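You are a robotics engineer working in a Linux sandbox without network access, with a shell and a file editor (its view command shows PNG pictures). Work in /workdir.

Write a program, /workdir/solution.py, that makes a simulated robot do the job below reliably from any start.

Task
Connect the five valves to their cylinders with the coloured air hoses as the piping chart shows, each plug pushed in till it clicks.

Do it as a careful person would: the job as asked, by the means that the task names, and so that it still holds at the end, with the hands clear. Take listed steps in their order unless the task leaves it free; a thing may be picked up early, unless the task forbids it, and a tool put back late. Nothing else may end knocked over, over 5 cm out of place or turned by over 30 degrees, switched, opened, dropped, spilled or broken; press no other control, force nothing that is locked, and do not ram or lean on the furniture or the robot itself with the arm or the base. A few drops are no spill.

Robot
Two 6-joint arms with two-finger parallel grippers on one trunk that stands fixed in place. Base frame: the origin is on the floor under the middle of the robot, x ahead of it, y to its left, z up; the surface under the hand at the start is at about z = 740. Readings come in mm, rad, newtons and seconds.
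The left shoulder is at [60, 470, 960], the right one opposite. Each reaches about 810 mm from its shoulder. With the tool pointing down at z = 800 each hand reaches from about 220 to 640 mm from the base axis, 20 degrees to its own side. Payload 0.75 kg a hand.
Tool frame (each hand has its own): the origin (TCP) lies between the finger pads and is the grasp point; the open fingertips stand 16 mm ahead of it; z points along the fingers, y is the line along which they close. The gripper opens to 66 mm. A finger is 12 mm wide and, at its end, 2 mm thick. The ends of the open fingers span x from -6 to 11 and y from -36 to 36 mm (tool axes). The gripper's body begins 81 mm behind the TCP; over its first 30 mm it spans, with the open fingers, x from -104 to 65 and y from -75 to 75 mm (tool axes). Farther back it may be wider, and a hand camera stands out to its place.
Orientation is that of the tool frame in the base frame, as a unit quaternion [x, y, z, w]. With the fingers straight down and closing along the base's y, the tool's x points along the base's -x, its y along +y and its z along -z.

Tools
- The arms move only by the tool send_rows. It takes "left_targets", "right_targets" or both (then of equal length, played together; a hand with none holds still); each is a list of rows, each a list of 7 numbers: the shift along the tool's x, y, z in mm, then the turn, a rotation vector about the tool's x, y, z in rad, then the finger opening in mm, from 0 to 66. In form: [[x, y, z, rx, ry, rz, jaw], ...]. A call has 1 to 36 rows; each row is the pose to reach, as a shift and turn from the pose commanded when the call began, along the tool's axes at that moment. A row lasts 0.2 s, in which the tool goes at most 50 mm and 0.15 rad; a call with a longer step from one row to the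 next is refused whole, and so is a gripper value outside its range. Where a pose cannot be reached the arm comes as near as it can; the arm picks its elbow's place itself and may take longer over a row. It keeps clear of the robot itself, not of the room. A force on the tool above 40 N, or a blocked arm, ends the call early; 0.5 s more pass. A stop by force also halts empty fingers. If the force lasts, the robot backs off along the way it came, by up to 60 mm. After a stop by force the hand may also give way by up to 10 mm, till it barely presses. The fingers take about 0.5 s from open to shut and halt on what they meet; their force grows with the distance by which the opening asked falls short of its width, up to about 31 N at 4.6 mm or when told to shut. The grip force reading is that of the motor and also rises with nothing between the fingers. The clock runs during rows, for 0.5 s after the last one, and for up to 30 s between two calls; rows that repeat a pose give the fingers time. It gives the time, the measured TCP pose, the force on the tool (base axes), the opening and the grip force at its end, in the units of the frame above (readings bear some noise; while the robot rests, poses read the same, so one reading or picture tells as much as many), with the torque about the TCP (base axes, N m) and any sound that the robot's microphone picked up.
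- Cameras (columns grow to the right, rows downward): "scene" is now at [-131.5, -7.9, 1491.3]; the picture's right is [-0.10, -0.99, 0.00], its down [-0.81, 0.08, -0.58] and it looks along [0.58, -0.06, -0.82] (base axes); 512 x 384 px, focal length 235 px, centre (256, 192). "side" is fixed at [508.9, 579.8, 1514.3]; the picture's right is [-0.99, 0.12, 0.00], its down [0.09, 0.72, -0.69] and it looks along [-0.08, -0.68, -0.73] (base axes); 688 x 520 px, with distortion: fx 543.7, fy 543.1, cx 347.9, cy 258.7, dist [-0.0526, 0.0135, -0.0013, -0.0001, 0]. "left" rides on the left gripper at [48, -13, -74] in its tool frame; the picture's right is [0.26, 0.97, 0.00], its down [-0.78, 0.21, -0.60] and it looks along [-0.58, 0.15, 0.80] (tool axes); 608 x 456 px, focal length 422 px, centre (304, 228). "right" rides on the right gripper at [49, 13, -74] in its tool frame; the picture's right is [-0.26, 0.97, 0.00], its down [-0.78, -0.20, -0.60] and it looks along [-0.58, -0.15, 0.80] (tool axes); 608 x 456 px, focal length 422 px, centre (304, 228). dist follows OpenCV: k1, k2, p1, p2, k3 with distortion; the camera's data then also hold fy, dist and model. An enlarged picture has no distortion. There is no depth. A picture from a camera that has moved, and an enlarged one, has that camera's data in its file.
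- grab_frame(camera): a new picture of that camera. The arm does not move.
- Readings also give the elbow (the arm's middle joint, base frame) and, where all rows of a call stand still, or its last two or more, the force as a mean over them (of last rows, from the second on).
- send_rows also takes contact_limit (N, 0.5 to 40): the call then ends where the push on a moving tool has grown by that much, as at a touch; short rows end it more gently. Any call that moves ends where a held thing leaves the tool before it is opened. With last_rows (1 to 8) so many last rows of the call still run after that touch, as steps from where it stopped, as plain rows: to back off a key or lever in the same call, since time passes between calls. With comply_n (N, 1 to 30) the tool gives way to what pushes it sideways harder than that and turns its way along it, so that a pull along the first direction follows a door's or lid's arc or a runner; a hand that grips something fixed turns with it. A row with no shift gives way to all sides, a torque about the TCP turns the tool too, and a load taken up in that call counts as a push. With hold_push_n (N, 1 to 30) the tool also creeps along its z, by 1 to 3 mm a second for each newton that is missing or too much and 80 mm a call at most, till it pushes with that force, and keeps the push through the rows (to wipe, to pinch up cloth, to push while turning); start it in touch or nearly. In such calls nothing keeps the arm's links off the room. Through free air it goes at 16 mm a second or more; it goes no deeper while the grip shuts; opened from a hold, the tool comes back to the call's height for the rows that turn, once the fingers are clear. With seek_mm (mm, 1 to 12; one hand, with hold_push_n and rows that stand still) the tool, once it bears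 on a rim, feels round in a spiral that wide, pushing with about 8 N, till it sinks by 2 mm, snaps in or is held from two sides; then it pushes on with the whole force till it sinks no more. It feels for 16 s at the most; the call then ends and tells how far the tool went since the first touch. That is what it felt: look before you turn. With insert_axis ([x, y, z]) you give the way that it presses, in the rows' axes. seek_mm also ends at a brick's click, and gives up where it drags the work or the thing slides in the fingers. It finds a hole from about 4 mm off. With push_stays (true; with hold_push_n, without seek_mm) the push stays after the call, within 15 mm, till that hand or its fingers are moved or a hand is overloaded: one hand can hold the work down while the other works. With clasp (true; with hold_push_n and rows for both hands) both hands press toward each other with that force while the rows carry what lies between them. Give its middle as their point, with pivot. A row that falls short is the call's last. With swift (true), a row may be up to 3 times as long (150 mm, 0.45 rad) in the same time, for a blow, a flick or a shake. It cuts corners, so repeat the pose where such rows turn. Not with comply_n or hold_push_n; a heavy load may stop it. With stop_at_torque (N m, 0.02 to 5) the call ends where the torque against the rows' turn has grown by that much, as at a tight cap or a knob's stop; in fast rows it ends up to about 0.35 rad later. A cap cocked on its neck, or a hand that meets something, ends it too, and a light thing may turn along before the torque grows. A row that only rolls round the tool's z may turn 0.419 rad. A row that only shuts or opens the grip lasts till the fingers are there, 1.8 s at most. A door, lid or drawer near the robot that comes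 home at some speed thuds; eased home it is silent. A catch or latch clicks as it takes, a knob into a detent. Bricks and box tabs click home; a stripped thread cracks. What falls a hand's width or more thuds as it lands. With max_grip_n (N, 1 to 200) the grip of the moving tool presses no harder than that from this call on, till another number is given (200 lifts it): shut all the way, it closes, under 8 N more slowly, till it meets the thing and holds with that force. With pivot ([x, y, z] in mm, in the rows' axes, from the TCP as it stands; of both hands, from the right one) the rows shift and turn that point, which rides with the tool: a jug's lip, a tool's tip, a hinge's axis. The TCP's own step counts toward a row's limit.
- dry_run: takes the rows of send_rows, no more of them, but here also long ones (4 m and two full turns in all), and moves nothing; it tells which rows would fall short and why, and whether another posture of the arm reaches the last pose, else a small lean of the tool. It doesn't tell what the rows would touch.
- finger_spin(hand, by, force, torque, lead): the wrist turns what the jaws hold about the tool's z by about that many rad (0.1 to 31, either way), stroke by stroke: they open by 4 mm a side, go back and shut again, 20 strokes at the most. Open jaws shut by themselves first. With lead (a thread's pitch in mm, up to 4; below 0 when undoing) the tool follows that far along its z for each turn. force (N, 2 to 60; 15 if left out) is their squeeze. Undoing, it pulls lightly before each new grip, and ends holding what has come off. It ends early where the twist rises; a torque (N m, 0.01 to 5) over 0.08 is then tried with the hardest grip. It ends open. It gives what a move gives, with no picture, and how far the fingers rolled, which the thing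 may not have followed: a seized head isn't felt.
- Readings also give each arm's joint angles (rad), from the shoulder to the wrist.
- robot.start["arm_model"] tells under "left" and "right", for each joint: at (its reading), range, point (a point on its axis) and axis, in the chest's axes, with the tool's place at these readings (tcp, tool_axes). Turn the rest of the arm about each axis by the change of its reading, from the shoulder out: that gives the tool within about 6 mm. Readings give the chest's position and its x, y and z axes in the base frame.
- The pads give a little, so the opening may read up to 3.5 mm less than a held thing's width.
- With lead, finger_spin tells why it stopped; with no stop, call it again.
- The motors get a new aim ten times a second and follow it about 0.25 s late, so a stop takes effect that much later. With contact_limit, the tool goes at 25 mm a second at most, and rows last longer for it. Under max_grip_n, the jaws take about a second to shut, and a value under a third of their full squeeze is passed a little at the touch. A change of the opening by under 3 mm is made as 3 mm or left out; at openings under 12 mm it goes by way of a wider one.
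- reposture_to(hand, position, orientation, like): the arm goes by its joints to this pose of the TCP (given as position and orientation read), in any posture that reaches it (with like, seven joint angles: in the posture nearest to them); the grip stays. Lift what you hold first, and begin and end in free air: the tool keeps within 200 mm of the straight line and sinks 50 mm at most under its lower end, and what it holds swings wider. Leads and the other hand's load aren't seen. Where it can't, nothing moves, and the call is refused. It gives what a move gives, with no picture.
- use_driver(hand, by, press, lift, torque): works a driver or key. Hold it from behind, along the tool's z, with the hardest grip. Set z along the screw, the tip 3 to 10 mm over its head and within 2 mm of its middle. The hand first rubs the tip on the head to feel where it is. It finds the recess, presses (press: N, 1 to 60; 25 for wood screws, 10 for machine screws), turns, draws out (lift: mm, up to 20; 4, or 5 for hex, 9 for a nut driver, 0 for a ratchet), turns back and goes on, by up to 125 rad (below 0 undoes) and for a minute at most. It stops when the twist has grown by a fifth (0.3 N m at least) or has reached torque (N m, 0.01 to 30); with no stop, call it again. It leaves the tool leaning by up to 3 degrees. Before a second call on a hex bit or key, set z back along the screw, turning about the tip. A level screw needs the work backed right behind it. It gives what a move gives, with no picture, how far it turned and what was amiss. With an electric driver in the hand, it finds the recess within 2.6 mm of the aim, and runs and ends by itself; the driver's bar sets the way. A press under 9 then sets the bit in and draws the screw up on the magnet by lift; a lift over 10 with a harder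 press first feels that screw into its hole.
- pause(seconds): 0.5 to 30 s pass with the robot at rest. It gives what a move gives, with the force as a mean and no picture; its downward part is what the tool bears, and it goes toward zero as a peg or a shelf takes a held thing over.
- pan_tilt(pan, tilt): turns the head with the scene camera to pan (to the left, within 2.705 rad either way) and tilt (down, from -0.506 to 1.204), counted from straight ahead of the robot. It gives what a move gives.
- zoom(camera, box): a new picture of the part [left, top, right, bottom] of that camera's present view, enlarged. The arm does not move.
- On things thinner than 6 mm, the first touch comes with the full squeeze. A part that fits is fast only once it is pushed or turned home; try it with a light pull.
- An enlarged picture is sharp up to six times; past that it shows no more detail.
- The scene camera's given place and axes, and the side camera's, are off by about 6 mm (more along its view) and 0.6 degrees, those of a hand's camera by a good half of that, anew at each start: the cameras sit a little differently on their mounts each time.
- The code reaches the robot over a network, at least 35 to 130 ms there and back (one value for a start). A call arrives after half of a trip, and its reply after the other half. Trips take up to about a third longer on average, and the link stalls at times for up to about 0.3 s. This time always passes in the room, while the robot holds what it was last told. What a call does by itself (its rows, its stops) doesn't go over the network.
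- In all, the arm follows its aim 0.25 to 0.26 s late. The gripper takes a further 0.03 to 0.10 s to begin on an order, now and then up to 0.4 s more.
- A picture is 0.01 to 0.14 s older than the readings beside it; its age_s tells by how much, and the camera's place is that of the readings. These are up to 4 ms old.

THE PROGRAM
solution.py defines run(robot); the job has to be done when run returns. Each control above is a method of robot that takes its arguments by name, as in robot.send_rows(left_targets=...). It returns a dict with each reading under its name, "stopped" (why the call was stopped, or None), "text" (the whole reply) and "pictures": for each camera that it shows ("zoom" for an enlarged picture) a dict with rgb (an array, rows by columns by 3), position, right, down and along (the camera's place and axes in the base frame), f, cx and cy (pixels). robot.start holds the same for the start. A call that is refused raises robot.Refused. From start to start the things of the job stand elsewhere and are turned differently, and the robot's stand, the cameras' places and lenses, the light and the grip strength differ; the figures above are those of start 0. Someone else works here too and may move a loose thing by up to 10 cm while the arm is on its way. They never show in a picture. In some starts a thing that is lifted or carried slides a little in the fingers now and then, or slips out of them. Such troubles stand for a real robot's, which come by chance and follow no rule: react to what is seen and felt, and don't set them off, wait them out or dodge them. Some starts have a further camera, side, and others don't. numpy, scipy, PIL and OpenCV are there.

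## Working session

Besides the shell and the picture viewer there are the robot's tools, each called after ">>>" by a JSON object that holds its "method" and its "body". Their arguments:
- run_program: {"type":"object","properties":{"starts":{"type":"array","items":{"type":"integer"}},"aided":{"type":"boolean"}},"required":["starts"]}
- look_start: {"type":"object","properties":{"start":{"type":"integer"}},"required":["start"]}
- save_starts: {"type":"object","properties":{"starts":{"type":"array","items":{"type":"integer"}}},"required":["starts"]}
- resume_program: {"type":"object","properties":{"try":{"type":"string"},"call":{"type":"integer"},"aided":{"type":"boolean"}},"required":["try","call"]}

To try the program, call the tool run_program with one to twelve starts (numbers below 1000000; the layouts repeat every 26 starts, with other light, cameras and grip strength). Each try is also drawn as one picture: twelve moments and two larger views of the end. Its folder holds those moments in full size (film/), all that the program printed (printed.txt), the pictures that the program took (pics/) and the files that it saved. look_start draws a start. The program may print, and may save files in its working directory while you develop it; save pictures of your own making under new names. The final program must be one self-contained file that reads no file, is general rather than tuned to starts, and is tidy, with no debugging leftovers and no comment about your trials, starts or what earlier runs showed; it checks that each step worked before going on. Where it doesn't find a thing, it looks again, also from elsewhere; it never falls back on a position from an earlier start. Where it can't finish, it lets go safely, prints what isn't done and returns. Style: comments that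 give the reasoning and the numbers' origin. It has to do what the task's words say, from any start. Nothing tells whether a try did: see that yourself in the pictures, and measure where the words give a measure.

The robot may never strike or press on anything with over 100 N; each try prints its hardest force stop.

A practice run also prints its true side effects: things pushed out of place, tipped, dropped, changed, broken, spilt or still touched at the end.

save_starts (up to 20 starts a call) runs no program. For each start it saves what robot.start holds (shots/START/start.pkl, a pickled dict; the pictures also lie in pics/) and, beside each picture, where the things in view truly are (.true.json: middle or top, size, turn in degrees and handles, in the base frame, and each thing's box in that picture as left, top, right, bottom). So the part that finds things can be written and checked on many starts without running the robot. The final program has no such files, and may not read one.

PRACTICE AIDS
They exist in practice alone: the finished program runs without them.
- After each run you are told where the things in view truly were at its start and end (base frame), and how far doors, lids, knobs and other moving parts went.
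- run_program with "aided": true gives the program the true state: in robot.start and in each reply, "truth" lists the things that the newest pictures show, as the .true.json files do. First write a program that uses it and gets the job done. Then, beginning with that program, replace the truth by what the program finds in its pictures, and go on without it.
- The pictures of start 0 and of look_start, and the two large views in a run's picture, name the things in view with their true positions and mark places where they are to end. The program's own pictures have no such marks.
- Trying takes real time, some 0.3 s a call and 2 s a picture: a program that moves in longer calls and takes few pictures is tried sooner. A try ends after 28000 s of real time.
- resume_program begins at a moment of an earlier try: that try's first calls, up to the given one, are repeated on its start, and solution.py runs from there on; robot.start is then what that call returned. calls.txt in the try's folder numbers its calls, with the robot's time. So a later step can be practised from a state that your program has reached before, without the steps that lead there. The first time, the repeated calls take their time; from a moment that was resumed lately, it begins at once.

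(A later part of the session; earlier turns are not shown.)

>>> {"method": "run_program", "body": {"starts": [0,2,3,4,5,6,7,8,9,10,11,12]}}

```text
start 0: the program ran to its end; ended at 991 s after 661 calls; force stops 1, the hardest at 40 N; side effects: none; picture: runs/026_start0/film.png
truly, at the start (base frame, mm): red air hose middle [429.0, -146.0, 745.0]; red hose plug middle [398.0, 78.0, 748.0], turned -173.0 degrees; red hose plug middle [460.0, -370.0, 748.0], turned -173.0 degrees; blue air hose middle [310.0, 13.0, 745.0]; blue hose plug middle [325.0, 239.0, 748.0], turned -5.0 degrees; blue hose plug middle [298.0, -213.0, 748.0], turned 176.0 degrees; yellow air hose middle [503.0, -91.0, 745.0]; yellow hose plug middle [508.0, 136.0, 748.0], turned 179.0 degrees; yellow hose plug middle [498.0, -317.0, 748.0], turned 178.0 degrees; black air hose middle [366.0, -151.0, 745.0]; black hose plug middle [327.0, 72.0, 748.0], turned -173.0 degrees; black hose plug middle [408.0, -373.0, 748.0], turned -171.0 degrees; green air hose middle [472.0, -29.0, 745.0]; green hose plug middle [460.0, 197.0, 748.0], turned -178.0 degrees; green hose plug middle [482.0, -255.0, 748.0], turned -178.0 degrees
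truly, at the end (base frame, mm): red air hose middle [416.0, 134.0, 762.0]; red hose plug middle [531.0, 54.0, 780.0], turned -84.0 degrees; red hose plug middle [531.0, 205.0, 780.0], turned 94.0 degrees; blue air hose middle [420.0, -90.0, 767.0]; blue hose plug middle [531.0, -195.0, 780.0], turned -87.0 degrees; blue hose plug middle [531.0, 12.0, 780.0], turned -91.0 degrees; yellow air hose middle [418.0, 58.0, 761.0]; yellow hose plug middle [531.0, -30.0, 780.0], turned -89.0 degrees; yellow hose plug middle [531.0, 135.0, 780.0], turned -105.0 degrees; black air hose middle [428.0, -195.0, 767.0]; black hose plug middle [531.0, -325.0, 780.0], turned 89.0 degrees; black hose plug middle [531.0, -72.0, 780.0], turned 135.0 degrees; green air hose middle [417.0, -183.0, 760.0]; green hose plug middle [531.0, -260.0, 780.0], turned 88.0 degrees; green hose plug middle [531.0, -114.0, 780.0], turned 94.0 degrees; red tape gun middle [460.0, 428.0, 769.0], turned 0.0 degrees
seated 10 steps 14 cpu 109 real 1341

start 2: the program ran to its end; ended at 927 s after 610 calls; force stops 0; side effects: none; picture: runs/026_start2/film.png
truly, at the start (base frame, mm): red air hose middle [424.0, 34.0, 746.0]; red hose plug middle [473.0, 255.0, 748.0], turned 174.0 degrees; red hose plug middle [372.0, -186.0, 747.0], turned -16.0 degrees; blue air hose middle [306.0, -5.0, 745.0]; blue hose plug middle [314.0, 221.0, 748.0], turned -2.0 degrees; blue hose plug middle [298.0, -231.0, 748.0], turned 178.0 degrees; yellow air hose middle [473.0, -128.0, 745.0]; yellow hose plug middle [473.0, 98.0, 748.0], turned 180.0 degrees; yellow hose plug middle [475.0, -355.0, 748.0], turned 180.0 degrees; black air hose middle [336.0, -93.0, 745.0]; black hose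 plug middle [349.0, 133.0, 748.0], turned 176.0 degrees; black hose plug middle [323.0, -319.0, 748.0], turned 176.0 degrees; green air hose middle [413.0, -23.0, 746.0]; green hose plug middle [352.0, 195.0, 747.0], turned -158.0 degrees; green hose plug middle [448.0, -246.0, 747.0], turned 4.0 degrees
truly, at the end (base frame, mm): red air hose middle [416.0, 124.0, 764.0]; red hose plug middle [531.0, 54.0, 780.0], turned 91.0 degrees; red hose plug middle [531.0, 205.0, 780.0], turned 14.0 degrees; blue air hose middle [421.0, -90.0, 768.0]; blue hose plug middle [531.0, -195.0, 780.0], turned -89.0 degrees; blue hose plug middle [531.0, 12.0, 780.0], turned -90.0 degrees; yellow air hose middle [417.0, 57.0, 764.0]; yellow hose plug middle [531.0, -30.0, 780.0], turned 86.0 degrees; yellow hose plug middle [531.0, 135.0, 780.0], turned 91.0 degrees; black air hose middle [428.0, -196.0, 766.0]; black hose plug middle [531.0, -325.0, 780.0], turned -90.0 degrees; black hose plug middle [531.0, -72.0, 780.0], turned -91.0 degrees; green air hose middle [417.0, -183.0, 761.0]; green hose plug middle [531.0, -260.0, 780.0], turned 89.0 degrees; green hose plug middle [531.0, -114.0, 780.0], turned 91.0 degrees; red tape gun middle [459.0, 427.0, 769.0], turned 5.0 degrees
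seated 10 steps 11 cpu 87 real 1292

start 3: the program ran to its end; ended at 814 s after 535 calls; force stops 0; side effects: none; picture: runs/026_start3/film.png
truly, at the start (base frame, mm): red air hose middle [419.0, -26.0, 745.0]; red hose plug middle [423.0, 201.0, 748.0], turned 177.0 degrees; red hose plug middle [415.0, -252.0, 748.0], turned -57.0 degrees; blue air hose middle [322.0, -205.0, 745.0]; blue hose plug middle [304.0, 21.0, 748.0], turned 5.0 degrees; blue hose plug middle [341.0, -431.0, 748.0], turned -176.0 degrees; yellow air hose middle [493.0, 5.0, 745.0]; yellow hose plug middle [507.0, 231.0, 748.0], turned 174.0 degrees; yellow hose plug middle [481.0, -222.0, 748.0], turned 176.0 degrees; black air hose middle [394.0, -125.0, 746.0]; black hose plug middle [343.0, 95.0, 747.0], turned -166.0 degrees; black hose plug middle [449.0, -345.0, 748.0], turned 7.0 degrees; green air hose middle [464.0, -158.0, 750.0]; green hose plug middle [544.0, 45.0, 793.0], turned 29.0 degrees; green hose plug middle [400.0, -374.0, 747.0], turned 167.0 degrees
truly, at the end (base frame, mm): red air hose middle [318.0, -14.0, 739.0]; red hose plug middle [531.0, 4.0, 780.0], turned 89.0 degrees; red hose plug middle [172.0, -36.0, 601.0], turned -154.0 degrees; blue air hose middle [318.0, -43.0, 737.0]; blue hose plug middle [172.0, -51.0, 598.0], turned -18.0 degrees; blue hose plug middle [531.0, -38.0, 780.0], turned 96.0 degrees; yellow air hose middle [415.0, 4.0, 775.0]; yellow hose plug middle [531.0, -80.0, 780.0], turned -91.0 degrees; yellow hose plug middle [531.0, 85.0, 780.0], turned -91.0 degrees; black air hose middle [429.0, -246.0, 761.0]; black hose plug middle [531.0, -375.0, 780.0], turned 89.0 degrees; black hose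 plug middle [531.0, -122.0, 780.0], turned 93.0 degrees; green air hose middle [417.0, -233.0, 761.0]; green hose plug middle [531.0, -310.0, 780.0], turned 91.0 degrees; green hose plug middle [531.0, -164.0, 780.0], turned 91.0 degrees; red tape gun middle [461.0, 384.0, 769.0], turned -1.0 degrees
Traceback (most recent call last):
  File "solution.py", line 2002, in run
    job.work()
    ~~~~~~~~^^
  File "solution.py", line 1865, in work
    raise Setback('no loose plug can be seen or reached')
<run_path>.Setback: no loose plug can be seen or reached

seated 8 steps 10 cpu 95 real 1190

start 4: the program ran to its end; ended at 802 s after 508 calls; force stops 0; side effects: none; picture: runs/026_start4/film.png
truly, at the start (base frame, mm): red air hose middle [431.0, -139.0, 745.0]; red hose plug middle [451.0, 86.0, 748.0], turned 2.0 degrees; red hose plug middle [404.0, -363.0, 748.0], turned -10.0 degrees; blue air hose middle [261.0, -84.0, 745.0]; blue hose plug middle [258.0, 143.0, 748.0], turned 1.0 degrees; blue hose plug middle [263.0, -310.0, 748.0], turned -180.0 degrees; yellow air hose middle [388.0, -5.0, 745.0]; yellow hose plug middle [376.0, 221.0, 748.0], turned -175.0 degrees; yellow hose plug middle [377.0, -231.0, 748.0], turned 168.0 degrees; black air hose middle [302.0, -82.0, 745.0]; black hose plug middle [300.0, 144.0, 748.0], turned -180.0 degrees; black hose plug middle [304.0, -309.0, 748.0], turned -180.0 degrees; green air hose middle [357.0, -84.0, 745.0]; green hose plug middle [347.0, 143.0, 748.0], turned -178.0 degrees; green hose plug middle [366.0, -310.0, 748.0], turned -178.0 degrees; red tape gun middle [409.0, 427.0, 769.0], turned 5.0 degrees
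truly, at the end (base frame, mm): red air hose middle [366.0, 135.0, 762.0]; red hose plug middle [481.0, 54.0, 780.0], turned 88.0 degrees; red hose plug middle [481.0, 205.0, 780.0], turned 89.0 degrees; blue air hose middle [371.0, -89.0, 769.0]; blue hose plug middle [481.0, -195.0, 780.0], turned -84.0 degrees; blue hose plug middle [481.0, 12.0, 780.0], turned -88.0 degrees; yellow air hose middle [367.0, 56.0, 761.0]; yellow hose plug middle [481.0, -30.0, 780.0], turned 86.0 degrees; yellow hose plug middle [481.0, 135.0, 780.0], turned 91.0 degrees; black air hose middle [378.0, -195.0, 768.0]; black hose plug middle [481.0, -325.0, 780.0], turned 88.0 degrees; black hose plug middle [481.0, -72.0, 780.0], turned 91.0 degrees; green air hose middle [366.0, -182.0, 761.0]; green hose plug middle [481.0, -260.0, 780.0], turned 90.0 degrees; green hose plug middle [481.0, -114.0, 780.0], turned 114.0 degrees; red tape gun middle [410.0, 428.0, 769.0], turned 0.0 degrees
seated 10 steps 11 cpu 79 real 1135

start 5: the program ran to its end; ended at 1004 s after 619 calls; force stops 0; side effects: none; picture: runs/026_start5/film.png
truly, at the start (base frame, mm): red air hose middle [425.0, -186.0, 745.0]; red hose plug middle [427.0, 41.0, 748.0], turned 2.0 degrees; red hose plug middle [423.0, -412.0, 748.0], turned 179.0 degrees; blue air hose middle [341.0, -33.0, 745.0]; blue hose plug middle [352.0, 192.0, 747.0], turned 180.0 degrees; blue hose plug middle [285.0, -246.0, 748.0], turned -38.0 degrees; yellow air hose middle [462.0, -147.0, 745.0]; yellow hose plug middle [465.0, 80.0, 748.0], turned 179.0 degrees; yellow hose plug middle [459.0, -373.0, 748.0], turned 179.0 degrees; black air hose middle [345.0, -194.0, 747.0]; black hose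 plug middle [504.0, -59.0, 747.0], turned 115.0 degrees; black hose plug middle [284.0, -400.0, 747.0], turned -1.0 degrees; green air hose middle [409.0, -91.0, 745.0]; green hose plug middle [419.0, 135.0, 748.0], turned 177.0 degrees; green hose plug middle [400.0, -318.0, 748.0], turned 176.0 degrees
truly, at the end (base frame, mm): red air hose middle [417.0, 86.0, 762.0]; red hose plug middle [531.0, 155.0, 780.0], turned -87.0 degrees; red hose plug middle [531.0, 4.0, 780.0], turned -92.0 degrees; blue air hose middle [421.0, -139.0, 764.0]; blue hose plug middle [531.0, -38.0, 780.0], turned 89.0 degrees; blue hose plug middle [531.0, -245.0, 780.0], turned 93.0 degrees; yellow air hose middle [416.0, 4.0, 768.0]; yellow hose plug middle [531.0, -80.0, 780.0], turned -90.0 degrees; yellow hose plug middle [531.0, 85.0, 780.0], turned -90.0 degrees; black air hose middle [350.0, -201.0, 754.0]; black hose plug middle [285.0, -385.0, 747.0], turned 10.0 degrees; black hose plug middle [530.0, -122.0, 780.0], turned 95.0 degrees; green air hose middle [417.0, -233.0, 762.0]; green hose plug middle [531.0, -310.0, 780.0], turned -90.0 degrees; green hose plug middle [531.0, -164.0, 780.0], turned -93.0 degrees; red tape gun middle [459.0, 377.0, 769.0], turned 5.0 degrees
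seated 10 steps 16 cpu 177 real 1416

start 6: the program ran to its end; ended at 1096 s after 713 calls; force stops 3, the hardest at 40 N; side effects: none; picture: runs/026_start6/film.png
truly, at the start (base frame, mm): red air hose middle [492.0, -10.0, 748.0]; red hose plug middle [453.0, 213.0, 747.0], turned 12.0 degrees; red hose plug middle [524.0, -232.0, 748.0], turned -162.0 degrees; blue air hose middle [300.0, -53.0, 745.0]; blue hose plug middle [318.0, 173.0, 748.0], turned -4.0 degrees; blue hose plug middle [283.0, -279.0, 748.0], turned 175.0 degrees; yellow air hose middle [436.0, -11.0, 746.0]; yellow hose plug middle [503.0, 202.0, 748.0], turned -36.0 degrees; yellow hose plug middle [424.0, -235.0, 747.0], turned -174.0 degrees; black air hose middle [333.0, -183.0, 745.0]; black hose plug middle [326.0, 43.0, 748.0], turned -179.0 degrees; black hose plug middle [340.0, -409.0, 748.0], turned -179.0 degrees; green air hose middle [503.0, -140.0, 745.0]; green hose plug middle [520.0, 83.0, 747.0], turned -10.0 degrees; green hose plug middle [482.0, -365.0, 747.0], turned 174.0 degrees
truly, at the end (base frame, mm): red air hose middle [416.0, 77.0, 764.0]; red hose plug middle [531.0, 4.0, 780.0], turned 90.0 degrees; red hose plug middle [531.0, 155.0, 780.0], turned 89.0 degrees; blue air hose middle [421.0, -137.0, 763.0]; blue hose plug middle [531.0, -245.0, 780.0], turned 87.0 degrees; blue hose plug middle [531.0, -38.0, 780.0], turned -112.0 degrees; yellow air hose middle [417.0, 7.0, 763.0]; yellow hose plug middle [531.0, -80.0, 780.0], turned -85.0 degrees; yellow hose plug middle [531.0, 85.0, 780.0], turned -84.0 degrees; black air hose middle [428.0, -245.0, 765.0]; black hose plug middle [531.0, -375.0, 780.0],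 turned 89.0 degrees; black hose plug middle [531.0, -122.0, 780.0], turned 158.0 degrees; green air hose middle [426.0, -208.0, 761.0]; green hose plug middle [531.0, -163.0, 780.0], turned -92.0 degrees; green hose plug middle [531.0, -310.0, 780.0], turned -93.0 degrees; red tape gun middle [464.0, 391.0, 769.0], turned -1.0 degrees
seated 10 steps 21 cpu 156 real 1464

start 7: the program ran to its end; ended at 905 s after 602 calls; force stops 0; side effects: none; picture: runs/026_start7/film.png
truly, at the start (base frame, mm): red air hose middle [505.0, -123.0, 746.0]; red hose plug middle [534.0, 99.0, 747.0], turned 168.0 degrees; red hose plug middle [510.0, -349.0, 747.0], turned 2.0 degrees; blue air hose middle [307.0, 45.0, 745.0]; blue hose plug middle [335.0, 270.0, 748.0], turned -7.0 degrees; blue hose plug middle [278.0, -179.0, 748.0], turned 172.0 degrees; yellow air hose middle [497.0, 44.0, 745.0]; yellow hose plug middle [496.0, 270.0, 748.0], turned 179.0 degrees; yellow hose plug middle [482.0, -180.0, 748.0], turned -60.0 degrees; black air hose middle [349.0, 65.0, 745.0]; black hose plug middle [373.0, 290.0, 748.0], turned 156.0 degrees; black hose plug middle [334.0, -161.0, 748.0], turned 175.0 degrees; green air hose middle [373.0, -55.0, 745.0]; green hose plug middle [380.0, 170.0, 748.0], turned 172.0 degrees; green hose plug middle [377.0, -282.0, 748.0], turned -179.0 degrees
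truly, at the end (base frame, mm): red air hose middle [416.0, 131.0, 763.0]; red hose plug middle [531.0, 54.0, 780.0], turned 90.0 degrees; red hose plug middle [531.0, 205.0, 780.0], turned 89.0 degrees; blue air hose middle [421.0, -89.0, 765.0]; blue hose plug middle [531.0, -195.0, 780.0], turned -89.0 degrees; blue hose plug middle [531.0, 12.0, 780.0], turned -91.0 degrees; yellow air hose middle [418.0, 56.0, 761.0]; yellow hose plug middle [531.0, 135.0, 780.0], turned 88.0 degrees; yellow hose plug middle [531.0, -30.0, 780.0], turned 93.0 degrees; black air hose middle [427.0, -194.0, 768.0]; black hose plug middle [531.0, -325.0, 780.0], turned -89.0 degrees; black hose plug middle [531.0, -72.0, 780.0], turned -90.0 degrees; green air hose middle [416.0, -183.0, 761.0]; green hose plug middle [531.0, -260.0, 780.0], turned -86.0 degrees; green hose plug middle [531.0, -114.0, 780.0], turned -92.0 degrees; red tape gun middle [460.0, 429.0, 769.0], turned 1.0 degrees
seated 10 steps 13 cpu 115 real 1301

start 8: the program ran to its end; ended at 851 s after 568 calls; force stops 0; side effects: none; picture: runs/026_start8/film.png
truly, at the start (base frame, mm): red air hose middle [419.0, -170.0, 745.0]; red hose plug middle [373.0, 52.0, 748.0], turned -169.0 degrees; red hose plug middle [465.0, -392.0, 748.0], turned -169.0 degrees; blue air hose middle [255.0, -90.0, 745.0]; blue hose plug middle [256.0, 137.0, 748.0], turned 0.0 degrees; blue hose plug middle [254.0, -316.0, 748.0], turned 179.0 degrees; yellow air hose middle [464.0, -43.0, 745.0]; yellow hose plug middle [465.0, 184.0, 748.0], turned 179.0 degrees; yellow hose plug middle [463.0, -269.0, 748.0], turned 179.0 degrees; black air hose middle [346.0, -178.0, 747.0]; black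 hose plug middle [280.0, 39.0, 747.0], turned 15.0 degrees; black hose plug middle [408.0, -396.0, 747.0], turned -164.0 degrees; green air hose middle [356.0, -94.0, 745.0]; green hose plug middle [324.0, 127.0, 748.0], turned -161.0 degrees; green hose plug middle [317.0, -312.0, 748.0], turned -20.0 degrees; red tape gun middle [408.0, 427.0, 769.0], turned 5.0 degrees
truly, at the end (base frame, mm): red air hose middle [366.0, 134.0, 761.0]; red hose plug middle [481.0, 54.0, 780.0], turned 90.0 degrees; red hose plug middle [481.0, 205.0, 780.0], turned 91.0 degrees; blue air hose middle [371.0, -89.0, 766.0]; blue hose plug middle [481.0, -195.0, 780.0], turned -86.0 degrees; blue hose plug middle [481.0, 12.0, 780.0], turned -89.0 degrees; yellow air hose middle [366.0, 58.0, 764.0]; yellow hose plug middle [481.0, -30.0, 780.0], turned 84.0 degrees; yellow hose plug middle [481.0, 136.0, 780.0], turned 92.0 degrees; black air hose middle [379.0, -196.0, 760.0]; black hose plug middle [482.0, -325.0, 780.0], turned -90.0 degrees; black hose plug middle [481.0, -72.0, 780.0], turned -92.0 degrees; green air hose middle [366.0, -182.0, 762.0]; green hose plug middle [480.0, -260.0, 780.0], turned 91.0 degrees; green hose plug middle [481.0, -114.0, 780.0], turned 95.0 degrees; red tape gun middle [411.0, 430.0, 769.0], turned 1.0 degrees
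seated 10 steps 12 cpu 95 real 1242

start 9: the program ran to its end; ended at 933 s after 666 calls; force stops 3, the hardest at 40 N; side effects: none; picture: runs/026_start9/film.png
truly, at the start (base frame, mm): red air hose middle [377.0, -9.0, 745.0]; red hose plug middle [350.0, 215.0, 747.0], turned -178.0 degrees; red hose plug middle [440.0, -226.0, 747.0], turned 19.0 degrees; blue air hose middle [283.0, -89.0, 745.0]; blue hose plug middle [276.0, 137.0, 748.0], turned 2.0 degrees; blue hose plug middle [291.0, -316.0, 748.0], turned -178.0 degrees; yellow air hose middle [508.0, -53.0, 745.0]; yellow hose plug middle [509.0, 173.0, 748.0], turned 179.0 degrees; yellow hose plug middle [507.0, -280.0, 748.0], turned 179.0 degrees; black air hose middle [388.0, 70.0, 746.0]; black hose plug middle [425.0, 292.0, 748.0], turned -10.0 degrees; black hose plug middle [324.0, -147.0, 747.0], turned 161.0 degrees; green air hose middle [426.0, -69.0, 745.0]; green hose plug middle [382.0, 149.0, 747.0], turned 18.0 degrees; green hose plug middle [398.0, -289.0, 747.0], turned 164.0 degrees; red tape gun middle [459.0, 427.0, 769.0], turned 5.0 degrees
truly, at the end (base frame, mm): red air hose middle [417.0, 128.0, 762.0]; red hose plug middle [531.0, 205.0, 780.0], turned -88.0 degrees; red hose plug middle [531.0, 54.0, 780.0], turned -90.0 degrees; blue air hose middle [420.0, -92.0, 769.0]; blue hose plug middle [531.0, -195.0, 780.0], turned -89.0 degrees; blue hose plug middle [531.0, 12.0, 780.0], turned -89.0 degrees; yellow air hose middle [529.0, -48.0, 745.0]; yellow hose plug middle [532.0, 178.0, 747.0], turned -177.0 degrees; yellow hose plug middle [510.0, -274.0, 747.0], turned -7.0 degrees; black air hose middle [427.0, -199.0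, 769.0]; black hose plug middle [531.0, -325.0, 780.0], turned 90.0 degrees; black hose plug middle [531.0, -72.0, 780.0], turned 90.0 degrees; green air hose middle [415.0, -179.0, 761.0]; green hose plug middle [531.0, -114.0, 780.0], turned -89.0 degrees; green hose plug middle [530.0, -260.0, 780.0], turned -93.0 degrees; red tape gun middle [459.0, 427.0, 769.0], turned 5.0 degrees
truly, parts that move: brown carton back bottom flap turns from 90 (shut) to 0 (open) degrees: 0 at the start, 0 to 0 on the way, 0 at the end
Traceback (most recent call last):
  File "solution.py", line 2002, in run
    job.work()
    ~~~~~~~~^^
  File "solution.py", line 1865, in work
    raise Setback('no loose plug can be seen or reached')
<run_path>.Setback: no loose plug can be seen or reached

seated 8 steps 14 cpu 116 real 1386

start 10: the program ran to its end; ended at 919 s after 577 calls; force stops 2, the hardest at 48 N; side effects: none; picture: runs/026_start10/film.png
truly, at the start (base frame, mm): red air hose middle [425.0, -57.0, 745.0]; red hose plug middle [421.0, 169.0, 748.0], turned -180.0 degrees; red hose plug middle [430.0, -284.0, 748.0], turned -179.0 degrees; blue air hose middle [321.0, 34.0, 745.0]; blue hose plug middle [337.0, 260.0, 748.0], turned -4.0 degrees; blue hose plug middle [304.0, -192.0, 748.0], turned 175.0 degrees; yellow air hose middle [506.0, 61.0, 745.0]; yellow hose plug middle [507.0, 287.0, 748.0], turned 179.0 degrees; yellow hose plug middle [505.0, -166.0, 748.0], turned 179.0 degrees; black air hose middle [340.0, -190.0, 745.0]; black hose plug middle [342.0, 37.0, 748.0], turned 179.0 degrees; black hose plug middle [338.0, -416.0, 748.0], turned 179.0 degrees; green air hose middle [376.0, -101.0, 745.0]; green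 hose plug middle [366.0, 125.0, 748.0], turned -178.0 degrees; green hose plug middle [385.0, -327.0, 748.0], turned -178.0 degrees
truly, at the end (base frame, mm): red air hose middle [416.0, 134.0, 763.0]; red hose plug middle [531.0, 54.0, 780.0], turned 89.0 degrees; red hose plug middle [531.0, 205.0, 780.0], turned 89.0 degrees; blue air hose middle [420.0, -90.0, 768.0]; blue hose plug middle [531.0, -195.0, 780.0], turned -86.0 degrees; blue hose plug middle [531.0, 12.0, 780.0], turned -89.0 degrees; yellow air hose middle [427.0, 84.0, 764.0]; yellow hose plug middle [530.0, 135.0, 780.0], turned 87.0 degrees; yellow hose plug middle [530.0, -30.0, 780.0], turned 95.0 degrees; black air hose middle [427.0, -196.0, 768.0]; black hose plug middle [531.0, -325.0, 780.0], turned 89.0 degrees; black hose plug middle [531.0, -72.0, 780.0], turned 92.0 degrees; green air hose middle [417.0, -183.0, 760.0]; green hose plug middle [531.0, -260.0, 780.0], turned 88.0 degrees; green hose plug middle [531.0, -114.0, 780.0], turned 91.0 degrees; red tape gun middle [460.0, 427.0, 769.0], turned 3.0 degrees
seated 10 steps 16 cpu 108 real 1244

start 11: the program ran to its end; ended at 1066 s after 692 calls; force stops 1, the hardest at 49 N; side effects: none; picture: runs/026_start11/film.png
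truly, at the start (base frame, mm): red air hose middle [440.0, -194.0, 745.0]; red hose plug middle [415.0, 31.0, 748.0], turned 6.0 degrees; red hose plug middle [478.0, -417.0, 748.0], turned -168.0 degrees; blue air hose middle [295.0, -136.0, 745.0]; blue hose plug middle [301.0, 90.0, 748.0], turned -1.0 degrees; blue hose plug middle [289.0, -363.0, 748.0], turned 178.0 degrees; yellow air hose middle [471.0, -128.0, 746.0]; yellow hose plug middle [498.0, 97.0, 747.0], turned 175.0 degrees; yellow hose plug middle [429.0, -350.0, 748.0], turned -23.0 degrees; black air hose middle [325.0, -5.0, 745.0]; black hose plug middle [328.0, 221.0, 748.0], turned 179.0 degrees; black hose plug middle [323.0, -232.0, 748.0], turned 179.0 degrees; green air hose middle [387.0, -117.0, 745.0]; green hose plug middle [363.0, 108.0, 748.0], turned -177.0 degrees; green hose plug middle [408.0, -343.0, 748.0], turned -177.0 degrees
truly, at the end (base frame, mm): red air hose middle [422.0, 156.0, 763.0]; red hose plug middle [530.0, 205.0, 780.0], turned -107.0 degrees; red hose plug middle [530.0, 54.0, 780.0], turned -91.0 degrees; blue air hose middle [421.0, -91.0, 765.0]; blue hose plug middle [531.0, -195.0, 780.0], turned -89.0 degrees; blue hose plug middle [531.0, 12.0, 780.0], turned -90.0 degrees; yellow air hose middle [420.0, 42.0, 763.0]; yellow hose plug middle [531.0, -29.0, 780.0], turned -92.0 degrees; yellow hose plug middle [531.0, 135.0, 780.0], turned -90.0 degrees; black air hose middle [427.0, -197.0, 768.0]; black hose plug middle [531.0, -325.0, 780.0], turned -89.0 degrees; black hose plug middle [531.0, -72.0, 780.0], turned -92.0 degrees; green air hose middle [416.0, -186.0, 761.0]; green hose plug middle [530.0, -260.0, 780.0], turned 89.0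 degrees; green hose plug middle [531.0, -114.0, 780.0], turned 91.0 degrees; red tape gun middle [458.0, 427.0, 769.0], turned 5.0 degrees
seated 10 steps 18 cpu 128 real 1448

start 12: the program ran to its end; ended at 1026 s after 676 calls; force stops 1, the hardest at 40 N; side effects: none; picture: runs/026_start12/film.png
truly, at the start (base frame, mm): red air hose middle [339.0, -38.0, 745.0]; red hose plug middle [300.0, 185.0, 748.0], turned -172.0 degrees; red hose plug middle [377.0, -262.0, 748.0], turned -172.0 degrees; blue air hose middle [246.0, -41.0, 745.0]; blue hose plug middle [230.0, 185.0, 748.0], turned 4.0 degrees; blue hose plug middle [262.0, -267.0, 748.0], turned -176.0 degrees; yellow air hose middle [389.0, -184.0, 745.0]; yellow hose plug middle [405.0, 42.0, 748.0], turned 176.0 degrees; yellow hose plug middle [374.0, -410.0, 748.0], turned 176.0 degrees; black air hose middle [338.0, -220.0, 745.0]; black hose plug middle [341.0, 6.0, 748.0], turned -4.0 degrees; black hose plug middle [332.0, -446.0, 747.0], turned 179.0 degrees; green air hose middle [457.0, 36.0, 745.0]; green hose plug middle [475.0, 261.0, 748.0], turned 175.0 degrees; green hose plug middle [437.0, -190.0, 748.0], turned 175.0 degrees
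truly, at the end (base frame, mm): red air hose middle [316.0, 134.0, 756.0]; red hose plug middle [480.0, 5.0, 780.0], turned -90.0 degrees; red hose plug middle [229.0, 335.0, 748.0], turned 17.0 degrees; blue air hose middle [370.0, -139.0, 768.0]; blue hose plug middle [481.0, -245.0, 780.0], turned -87.0 degrees; blue hose plug middle [481.0, -38.0, 780.0], turned -89.0 degrees; yellow air hose middle [368.0, 6.0, 761.0]; yellow hose plug middle [481.0, -80.0, 780.0], turned -87.0 degrees; yellow hose plug middle [481.0, 85.0, 780.0], turned -94.0 degrees; black air hose middle [377.0, -246.0, 766.0]; black hose plug middle [481.0, -375.0, 780.0], turned -90.0 degrees; black hose plug middle [481.0, -122.0, 780.0], turned -92.0 degrees; green air hose middle [367.0, -230.0, 760.0]; green hose plug middle [481.0, -310.0, 780.0], turned 88.0 degrees; green hose plug middle [481.0, -164.0, 780.0], turned 91.0 degrees; red tape gun middle [410.0, 376.0, 769.0], turned 1.0 degrees
truly, parts that move: brown carton back bottom flap turns from 90 (shut) to 0 (open) degrees: 0 at the start, 0 to 0 on the way, 0 at the end; brown carton back wall turns from 90 (shut) to 0 (open) degrees: 178 at the start, 178 to 178 on the way, 178 at the end
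Traceback (most recent call last):
  File "solution.py", line 2002, in run
    job.work()
    ~~~~~~~~^^
  File "solution.py", line 1865, in work
    raise Setback('no loose plug can be seen or reached')
<run_path>.Setback: no loose plug can be seen or reached

seated 9 steps 14 cpu 110 real 1416
```

```bash
cd /workdir; cp -r src old/src_026; ./sum.sh runs/026_start{3,5,9,12} | cut -c1-170
```

```text
== runs/026_start3
31 L red A [-117 280] 91 l40 r-12 cr 0.00 c172 PLUG far [-130 354] + OK
82 L red L1 [-184 393] -120 l40 r18 back cr 0.00 c-40 LAY [-219 233] -95
100 R black D [-91 -267] -77 l40 r0 cr 0.00 c165 PLUG far [-215 -387] + OK
148 R black LIFT [-229 -370] -87 l40 r0 cr 0.00 c-125 PLUG + OK
188 R green E [-133 -297] -106 l40 r0 cr 0.00 c78 PLUG far [-185 -419] + OK
238 R green L4 [-209 -414] -82 l40 r0 cr 0.00 c-133 PLUG + OK
279 R blue B [-199 -347] -84 l40 r0 cr 0.00 c221 PLUG far [-215 -303] x x + OK
363 L yellow C [-47 191] 79 l20 r-18 cr 0.00 c315 LAY [-115 231] 79
381 L yellow C [-113 247] 78 l40 r-12 cr 0.00 c-25 PLUG far [-185 335] x x + OK
479 L yellow L2 [-250 309] 96 l40 r0 cr 0.00 c-127 PLUG + OK
== runs/026_start5
31 R black D [-256 -326] -90 l40 r-12 cr 0.00 c205 PLUG far [-185 -377] <heard: thud> + OK
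80 R black LIFT [-212 -372] -87 l40 r0 cr 0.00 c-127 PLUG + OK
121 L red A [-117 119] 91 l0 r0 cr 0.52 c256 LAY [-167 239] 91
142 L red L1 [-166 242] 93 l40 r-12 cr 0.00 c-198 PLUG + OK
181 R red A [-107 -123] -67 l40 r0 cr 0.40 c-110 !something is in the way of a finger
198 R red A [-106 -121] -69 l20 r0 cr 0.65 c-50 LAY [-167 -41] -69 !something holds the hand back LAY [-105 -118] -70
218 R red A [-135 -97] -69 l40 r0 cr 1.00 c36 !the fingers shut to 21 mm
238 L red A [-155 15] -73 l15 r0 BARE cr 0.00 c92 LAY [-219 95] -73
256 L red A [-255 -69] -93 l40 r-12 cr 0.00 c48 PLUG + OK
298 R green E [-115 -249] -96 l20 r0 cr 1.00 c245 LAY [-193 -249] -96 <heard: pop>
316 R green E [-214 -239] -100 l40 r0 cr 0.00 c-130 PLUG far [-215 -429] + OK
364 R green L4 [-231 -410] -92 l40 r0 cr 0.00 c-128 PLUG x x + OK
442 R blue B [-134 -118] 82 l40 r0 cr 0.00 c172 PLUG far [-185 -293] + OK
490 R blue L3 [-200 -290] -84 l40 r0 cr 0.00 c-146 PLUG + OK
530 R yellow L2 [-117 -291] -97 l40 r0 cr 0.00 c227 PLUG far [-215 -180] + OK
579 R yellow C [-234 -165] -97 l40 r0 cr 0.10 c-126 PLUG + OK
== runs/026_start9
31 R green L4 [-141 -257] -100 l40 r0 cr 0.00 c59 PLUG x + OK
91 R green E [-148 142] 90 l40 r0 cr 1.00 c-51 PLUG + OK
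133 L red L1 [-236 151] 88 l20 r0 cr 0.00 c194 LAY [-219 191] 88
151 L red L1 [-221 193] 90 l40 r0 cr 0.00 c156 PLUG x + OK
209 R red A [-181 -135] -92 l20 r0 cr 1.00 c-39 LAY [-193 -55] -92
228 L red A [-191 -63] -79 l40 r-12 cr 0.00 c-129 PLUG x x + OK
313 R black D [-245 -95] -94 l0 r0 BARE cr 0.00 c324 LAY [-219 -55] -94
331 R black D [-231 -129] -99 l40 r0 cr 0.00 c-108 PLUG far [-185 -377] x + OK
408 R black LIFT [-222 -388] -92 l40 r0 cr 0.00 c-131 STOP !stopped in row 1 (right hand): the force on t
424 R black LIFT [-220 -389] -90 l20 r0 cr 0.00 c-78 LAY [-167 -349] -90
442 R black LIFT [-167 -354] -65 l40 r0 cr 0.00 c-133 PLUG + OK
481 R blue B [-280 -288] -90 l40 r-24 cr 0.00 c329 PLUG far [-185 -293] x STOP x + OK
599 R blue L3 [-281 -267] -106 l40 r-12 cr 0.00 c-105 PLUG + OK
638 R yellow C [-31 -237] -99 l0 r-36 back cr 1.00 c499 STOP !stopped in row 2 (right hand): the force on t
== runs/026_start12
31 R green E [-53 -109] -94 l40 r24 cr 0.00 c103 PLUG far [-150 -424] x + OK
100 R green L4 [-172 -426] -77 l40 r0 cr 0.00 c-147 PLUG x x x x + OK
216 R black D [-158 -368] -89 l40 r0 cr 0.00 c161 PLUG far [-150 -382] + OK
266 R black LIFT [-184 -375] -78 l40 r0 cr 0.00 c-138 STOP !stopped in row 1 (right hand): the force on t
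282 R black LIFT [-188 -375] -78 l40 r0 cr 0.00 c-82 PLUG x + OK
338 R yellow L2 [-115 -330] -92 l40 r0 cr 0.00 c218 PLUG far [-150 -175] x + OK
404 R yellow C [-136 -182] -82 l40 r0 cr 1.00 c-43 PLUG + OK
444 L red A [-181 214] 95 l20 r0 cr 0.00 c245 LAY [-193 254] 95
462 L red A [-193 258] 94 l40 r0 cr 0.00 c-86 PLUG far [-130 354] + OK
509 L red L1 [-204 390] -96 l40 r0 back cr 0.00 c-48 LAY [-115 270] -96
527 L red L1 [-213 400] 90 l40 r0 cr 0.00 c-125 PLUG !the plug does not show in the fingers LAY [-212 397] 86
552 L red L1 [-213 401] 82 l40 r12 cr 0.00 c-66 PLUG STOP <heard: thud> !stopped in row 14 (left hand): the held thing
571 R blue B [-239 -188] -87 l40 r-24 cr 0.00 c273 PLUG far [-150 -298] + OK
621 R blue L3 [-206 -294] -86 l40 r0 cr 0.00 c-140 PLUG + OK
```

```bash
cd /workdir && ./sum.sh runs/026_start{0,6,7,10,11} | cut -c1-170 | grep -v -E 'PLUG( far [^x]*)? \+ OK'; cat runs/026_*/dev.txt | grep -c 'push True'; cat runs/026_*/dev.txt | grep -c 'push False'
```

```text
== runs/026_start0
168 R black LIFT [-199 -369] -80 l40 r0 cr 0.00 c-138 STOP !stopped in row 1 (right hand): the force on t
184 R black LIFT [-201 -370] -80 l20 r0 cr 0.00 c-83 LAY [-141 -330] -80
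202 R black LIFT [-157 -347] -64 l40 r0 cr 0.00 c-141 PLUG x + OK
267 L yellow C [-33 164] 90 l0 r36 back cr 0.00 c194 LAY [-115 244] 90
287 L yellow C [-116 244] 91 l40 r0 cr 0.00 c-148 PLUG far [-185 335] x x x + OK
431 L red A [-146 106] 100 l0 r0 cr 0.00 c205 LAY [-167 226] 100
449 L red A [-168 226] 107 l40 r-12 cr 0.00 c-128 PLUG far [-130 354] x x + OK
== runs/026_start6
31 R green L4 [-59 -283] -96 l0 r18 cr 0.00 c52 LAY [-115 -283] -96
92 L green E [-45 128] 65 l0 r-18 cr 0.00 c-109 LAY [-141 88] 65
151 L red L1 [-140 131] 108 l0 r0 cr 0.14 c137 LAY [-167 291] 108
169 L red L1 [-146 241] 96 l20 r0 cr 0.42 c167 !something is in the way of a finger
185 L red L1 [-143 243] 91 l40 r-12 cr 0.35 c163 !it lies awkwardly
194 R black D [-199 -332] -88 l40 r0 cr 0.00 c215 STOP !stopped in row 1 (right hand): the force on t
210 R black D [-212 124] 90 l40 r0 cr 0.00 c-40 STOP !stopped in row 1 (right hand): the force on t
226 R black D [-200 -331] -90 l20 r0 cr 0.00 c-35 STOP !stopped in row 1 (right hand): the force on t
292 R black LIFT [-221 -362] -85 l40 r0 cr 0.00 c-123 PLUG x x + OK
376 R blue B [-256 -200] -92 l40 r0 cr 0.00 c253 PLUG far [-185 -293] x + OK
569 L red A [-138 201] 100 l0 r0 BARE cr 0.00 c265 LAY [-167 241] 100
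587 L red A [-163 248] 106 l20 r0 cr 0.00 c-24 LAY [-219 248] 106
605 L red A [-214 240] 118 l0 r0 back cr 0.00 c-51 LAY [-219 320] 93
== runs/026_start7
74 R yellow C [-42 -152] -87 l20 r18 cr 1.00 c-51 LAY [-115 -152] -62
133 R green E [-164 -251] -85 l40 r0 cr 0.00 c175 PLUG far [-185 -419] x + OK
237 R blue B [-260 -150] -94 l40 r-12 cr 0.00 c281 PLUG far [-185 -293] x + OK
347 L red A [-171 72] 100 l0 r0 cr 1.00 c303 LAY [-141 232] 100
366 L red A [-140 236] 102 l40 r-12 cr 0.00 c-125 PLUG far [-150 384] x + OK
436 L red L1 [-202 389] -112 l40 r18 back cr 0.00 c-49 LAY [-115 269] -112
454 L red L1 [-123 322] 51 l40 r0 cr 0.00 c-149 PLUG x + OK
== runs/026_start10
31 L yellow C [-35 315] 90 l0 r0 back cr 0.00 c144 LAY [-115 315] 90
178 R green L4 [-175 -399] -69 l40 r0 cr 0.06 c-138 STOP !stopped in row 1 (right hand): the force on t
194 R green L4 [-173 -398] -70 l20 r0 cr 0.00 c-100 LAY [-115 -398] -70
341 L red A [-117 198] 94 l20 r0 cr 0.22 c207 !something is in the way of a finger STOP
356 L red A [-114 144] 80 l0 r0 BARE cr 0.00 c-62 LAY [-115 224] 80 STOP
466 R blue B [-213 -92] -93 l0 r0 BARE cr 0.00 c348 LAY [-219 -132] -93
== runs/026_start11
31 R green E [-132 -314] -85 l40 r0 cr 0.17 c177 PLUG far [-185 -419] x + OK
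98 R green L4 [-220 -402] -84 l40 r0 cr 0.00 c-136 PLUG x x + OK
175 L red L1 [-125 60] 97 l0 r0 cr 0.00 c114 LAY [-167 220] 97
232 L red A [-150 -3] -86 l15 r0 BARE cr 0.00 c-35 LAY [-193 116] -86
250 L red A [-202 -20] -75 l20 r0 cr 1.00 c9 LAY [-193 59] -75
269 L red A [-251 5] -79 l20 r0 cr 0.86 c3 LAY [-141 45] -79
328 L yellow C [-17 232] 69 l40 r-24 cr 0.51 c263 PLUG far [-185 335] !the plug sits badly in the fingers LAY [-11 234] 62
349 L yellow C [-64 175] 57 l15 r0 BARE cr 0.00 c-9 LAY [-115 135] 57
367 L yellow C [-94 198] 77 l0 r0 BARE cr 0.00 c-22 LAY [-115 278] 77 STOP
477 R blue B [-261 -332] -91 l40 r-12 cr 0.00 c295 PLUG far [-185 -293] x + OK
583 R black D [-210 -77] -78 l0 r0 BARE cr 0.00 c347 LAY [-167 -197] -78
115
47
```

```bash
cd /workdir && ls && wc -l src/*.py
```

```text
build.sh
cal15.pkl
cal15b.pkl
e6.py
e7.py
e8.py
e9.py
e_a.py
ed.py
fing3.py
kid.py
kin.py
last.py
lib1.py
mfit.py
mk.sh
mont.py
old
pics
plugs15.pkl
pobs.pkl
prog.py
racks15.pkl
rod.py
runs
sfm.pkl
sfm.py
shots
solution.py
src
start0
start0_model.py
sum.sh
t1.py
t10.py
t11.py
t12.py
t13.py
t14.py
t15.py
t16.py
t17.py
t18.py
t19.py
t2.py
t20.py
t21.py
t22.py
t23.py
t24.py
t25.py
t26.py
t27.py
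t3.py
t4.py
t5.py
t6.py
t7.py
t8.py
t9.py
util.py
v
views0.pkl
vis.py
   122 src/dev.py
   161 src/p1_geometry.py
   197 src/p2_vision.py
   238 src/p3_models.py
   232 src/p4_scene.py
   241 src/p5_hand.py
   237 src/p6_plan.py
   583 src/p7_job.py
    29 src/x1.py
  2040 total
```

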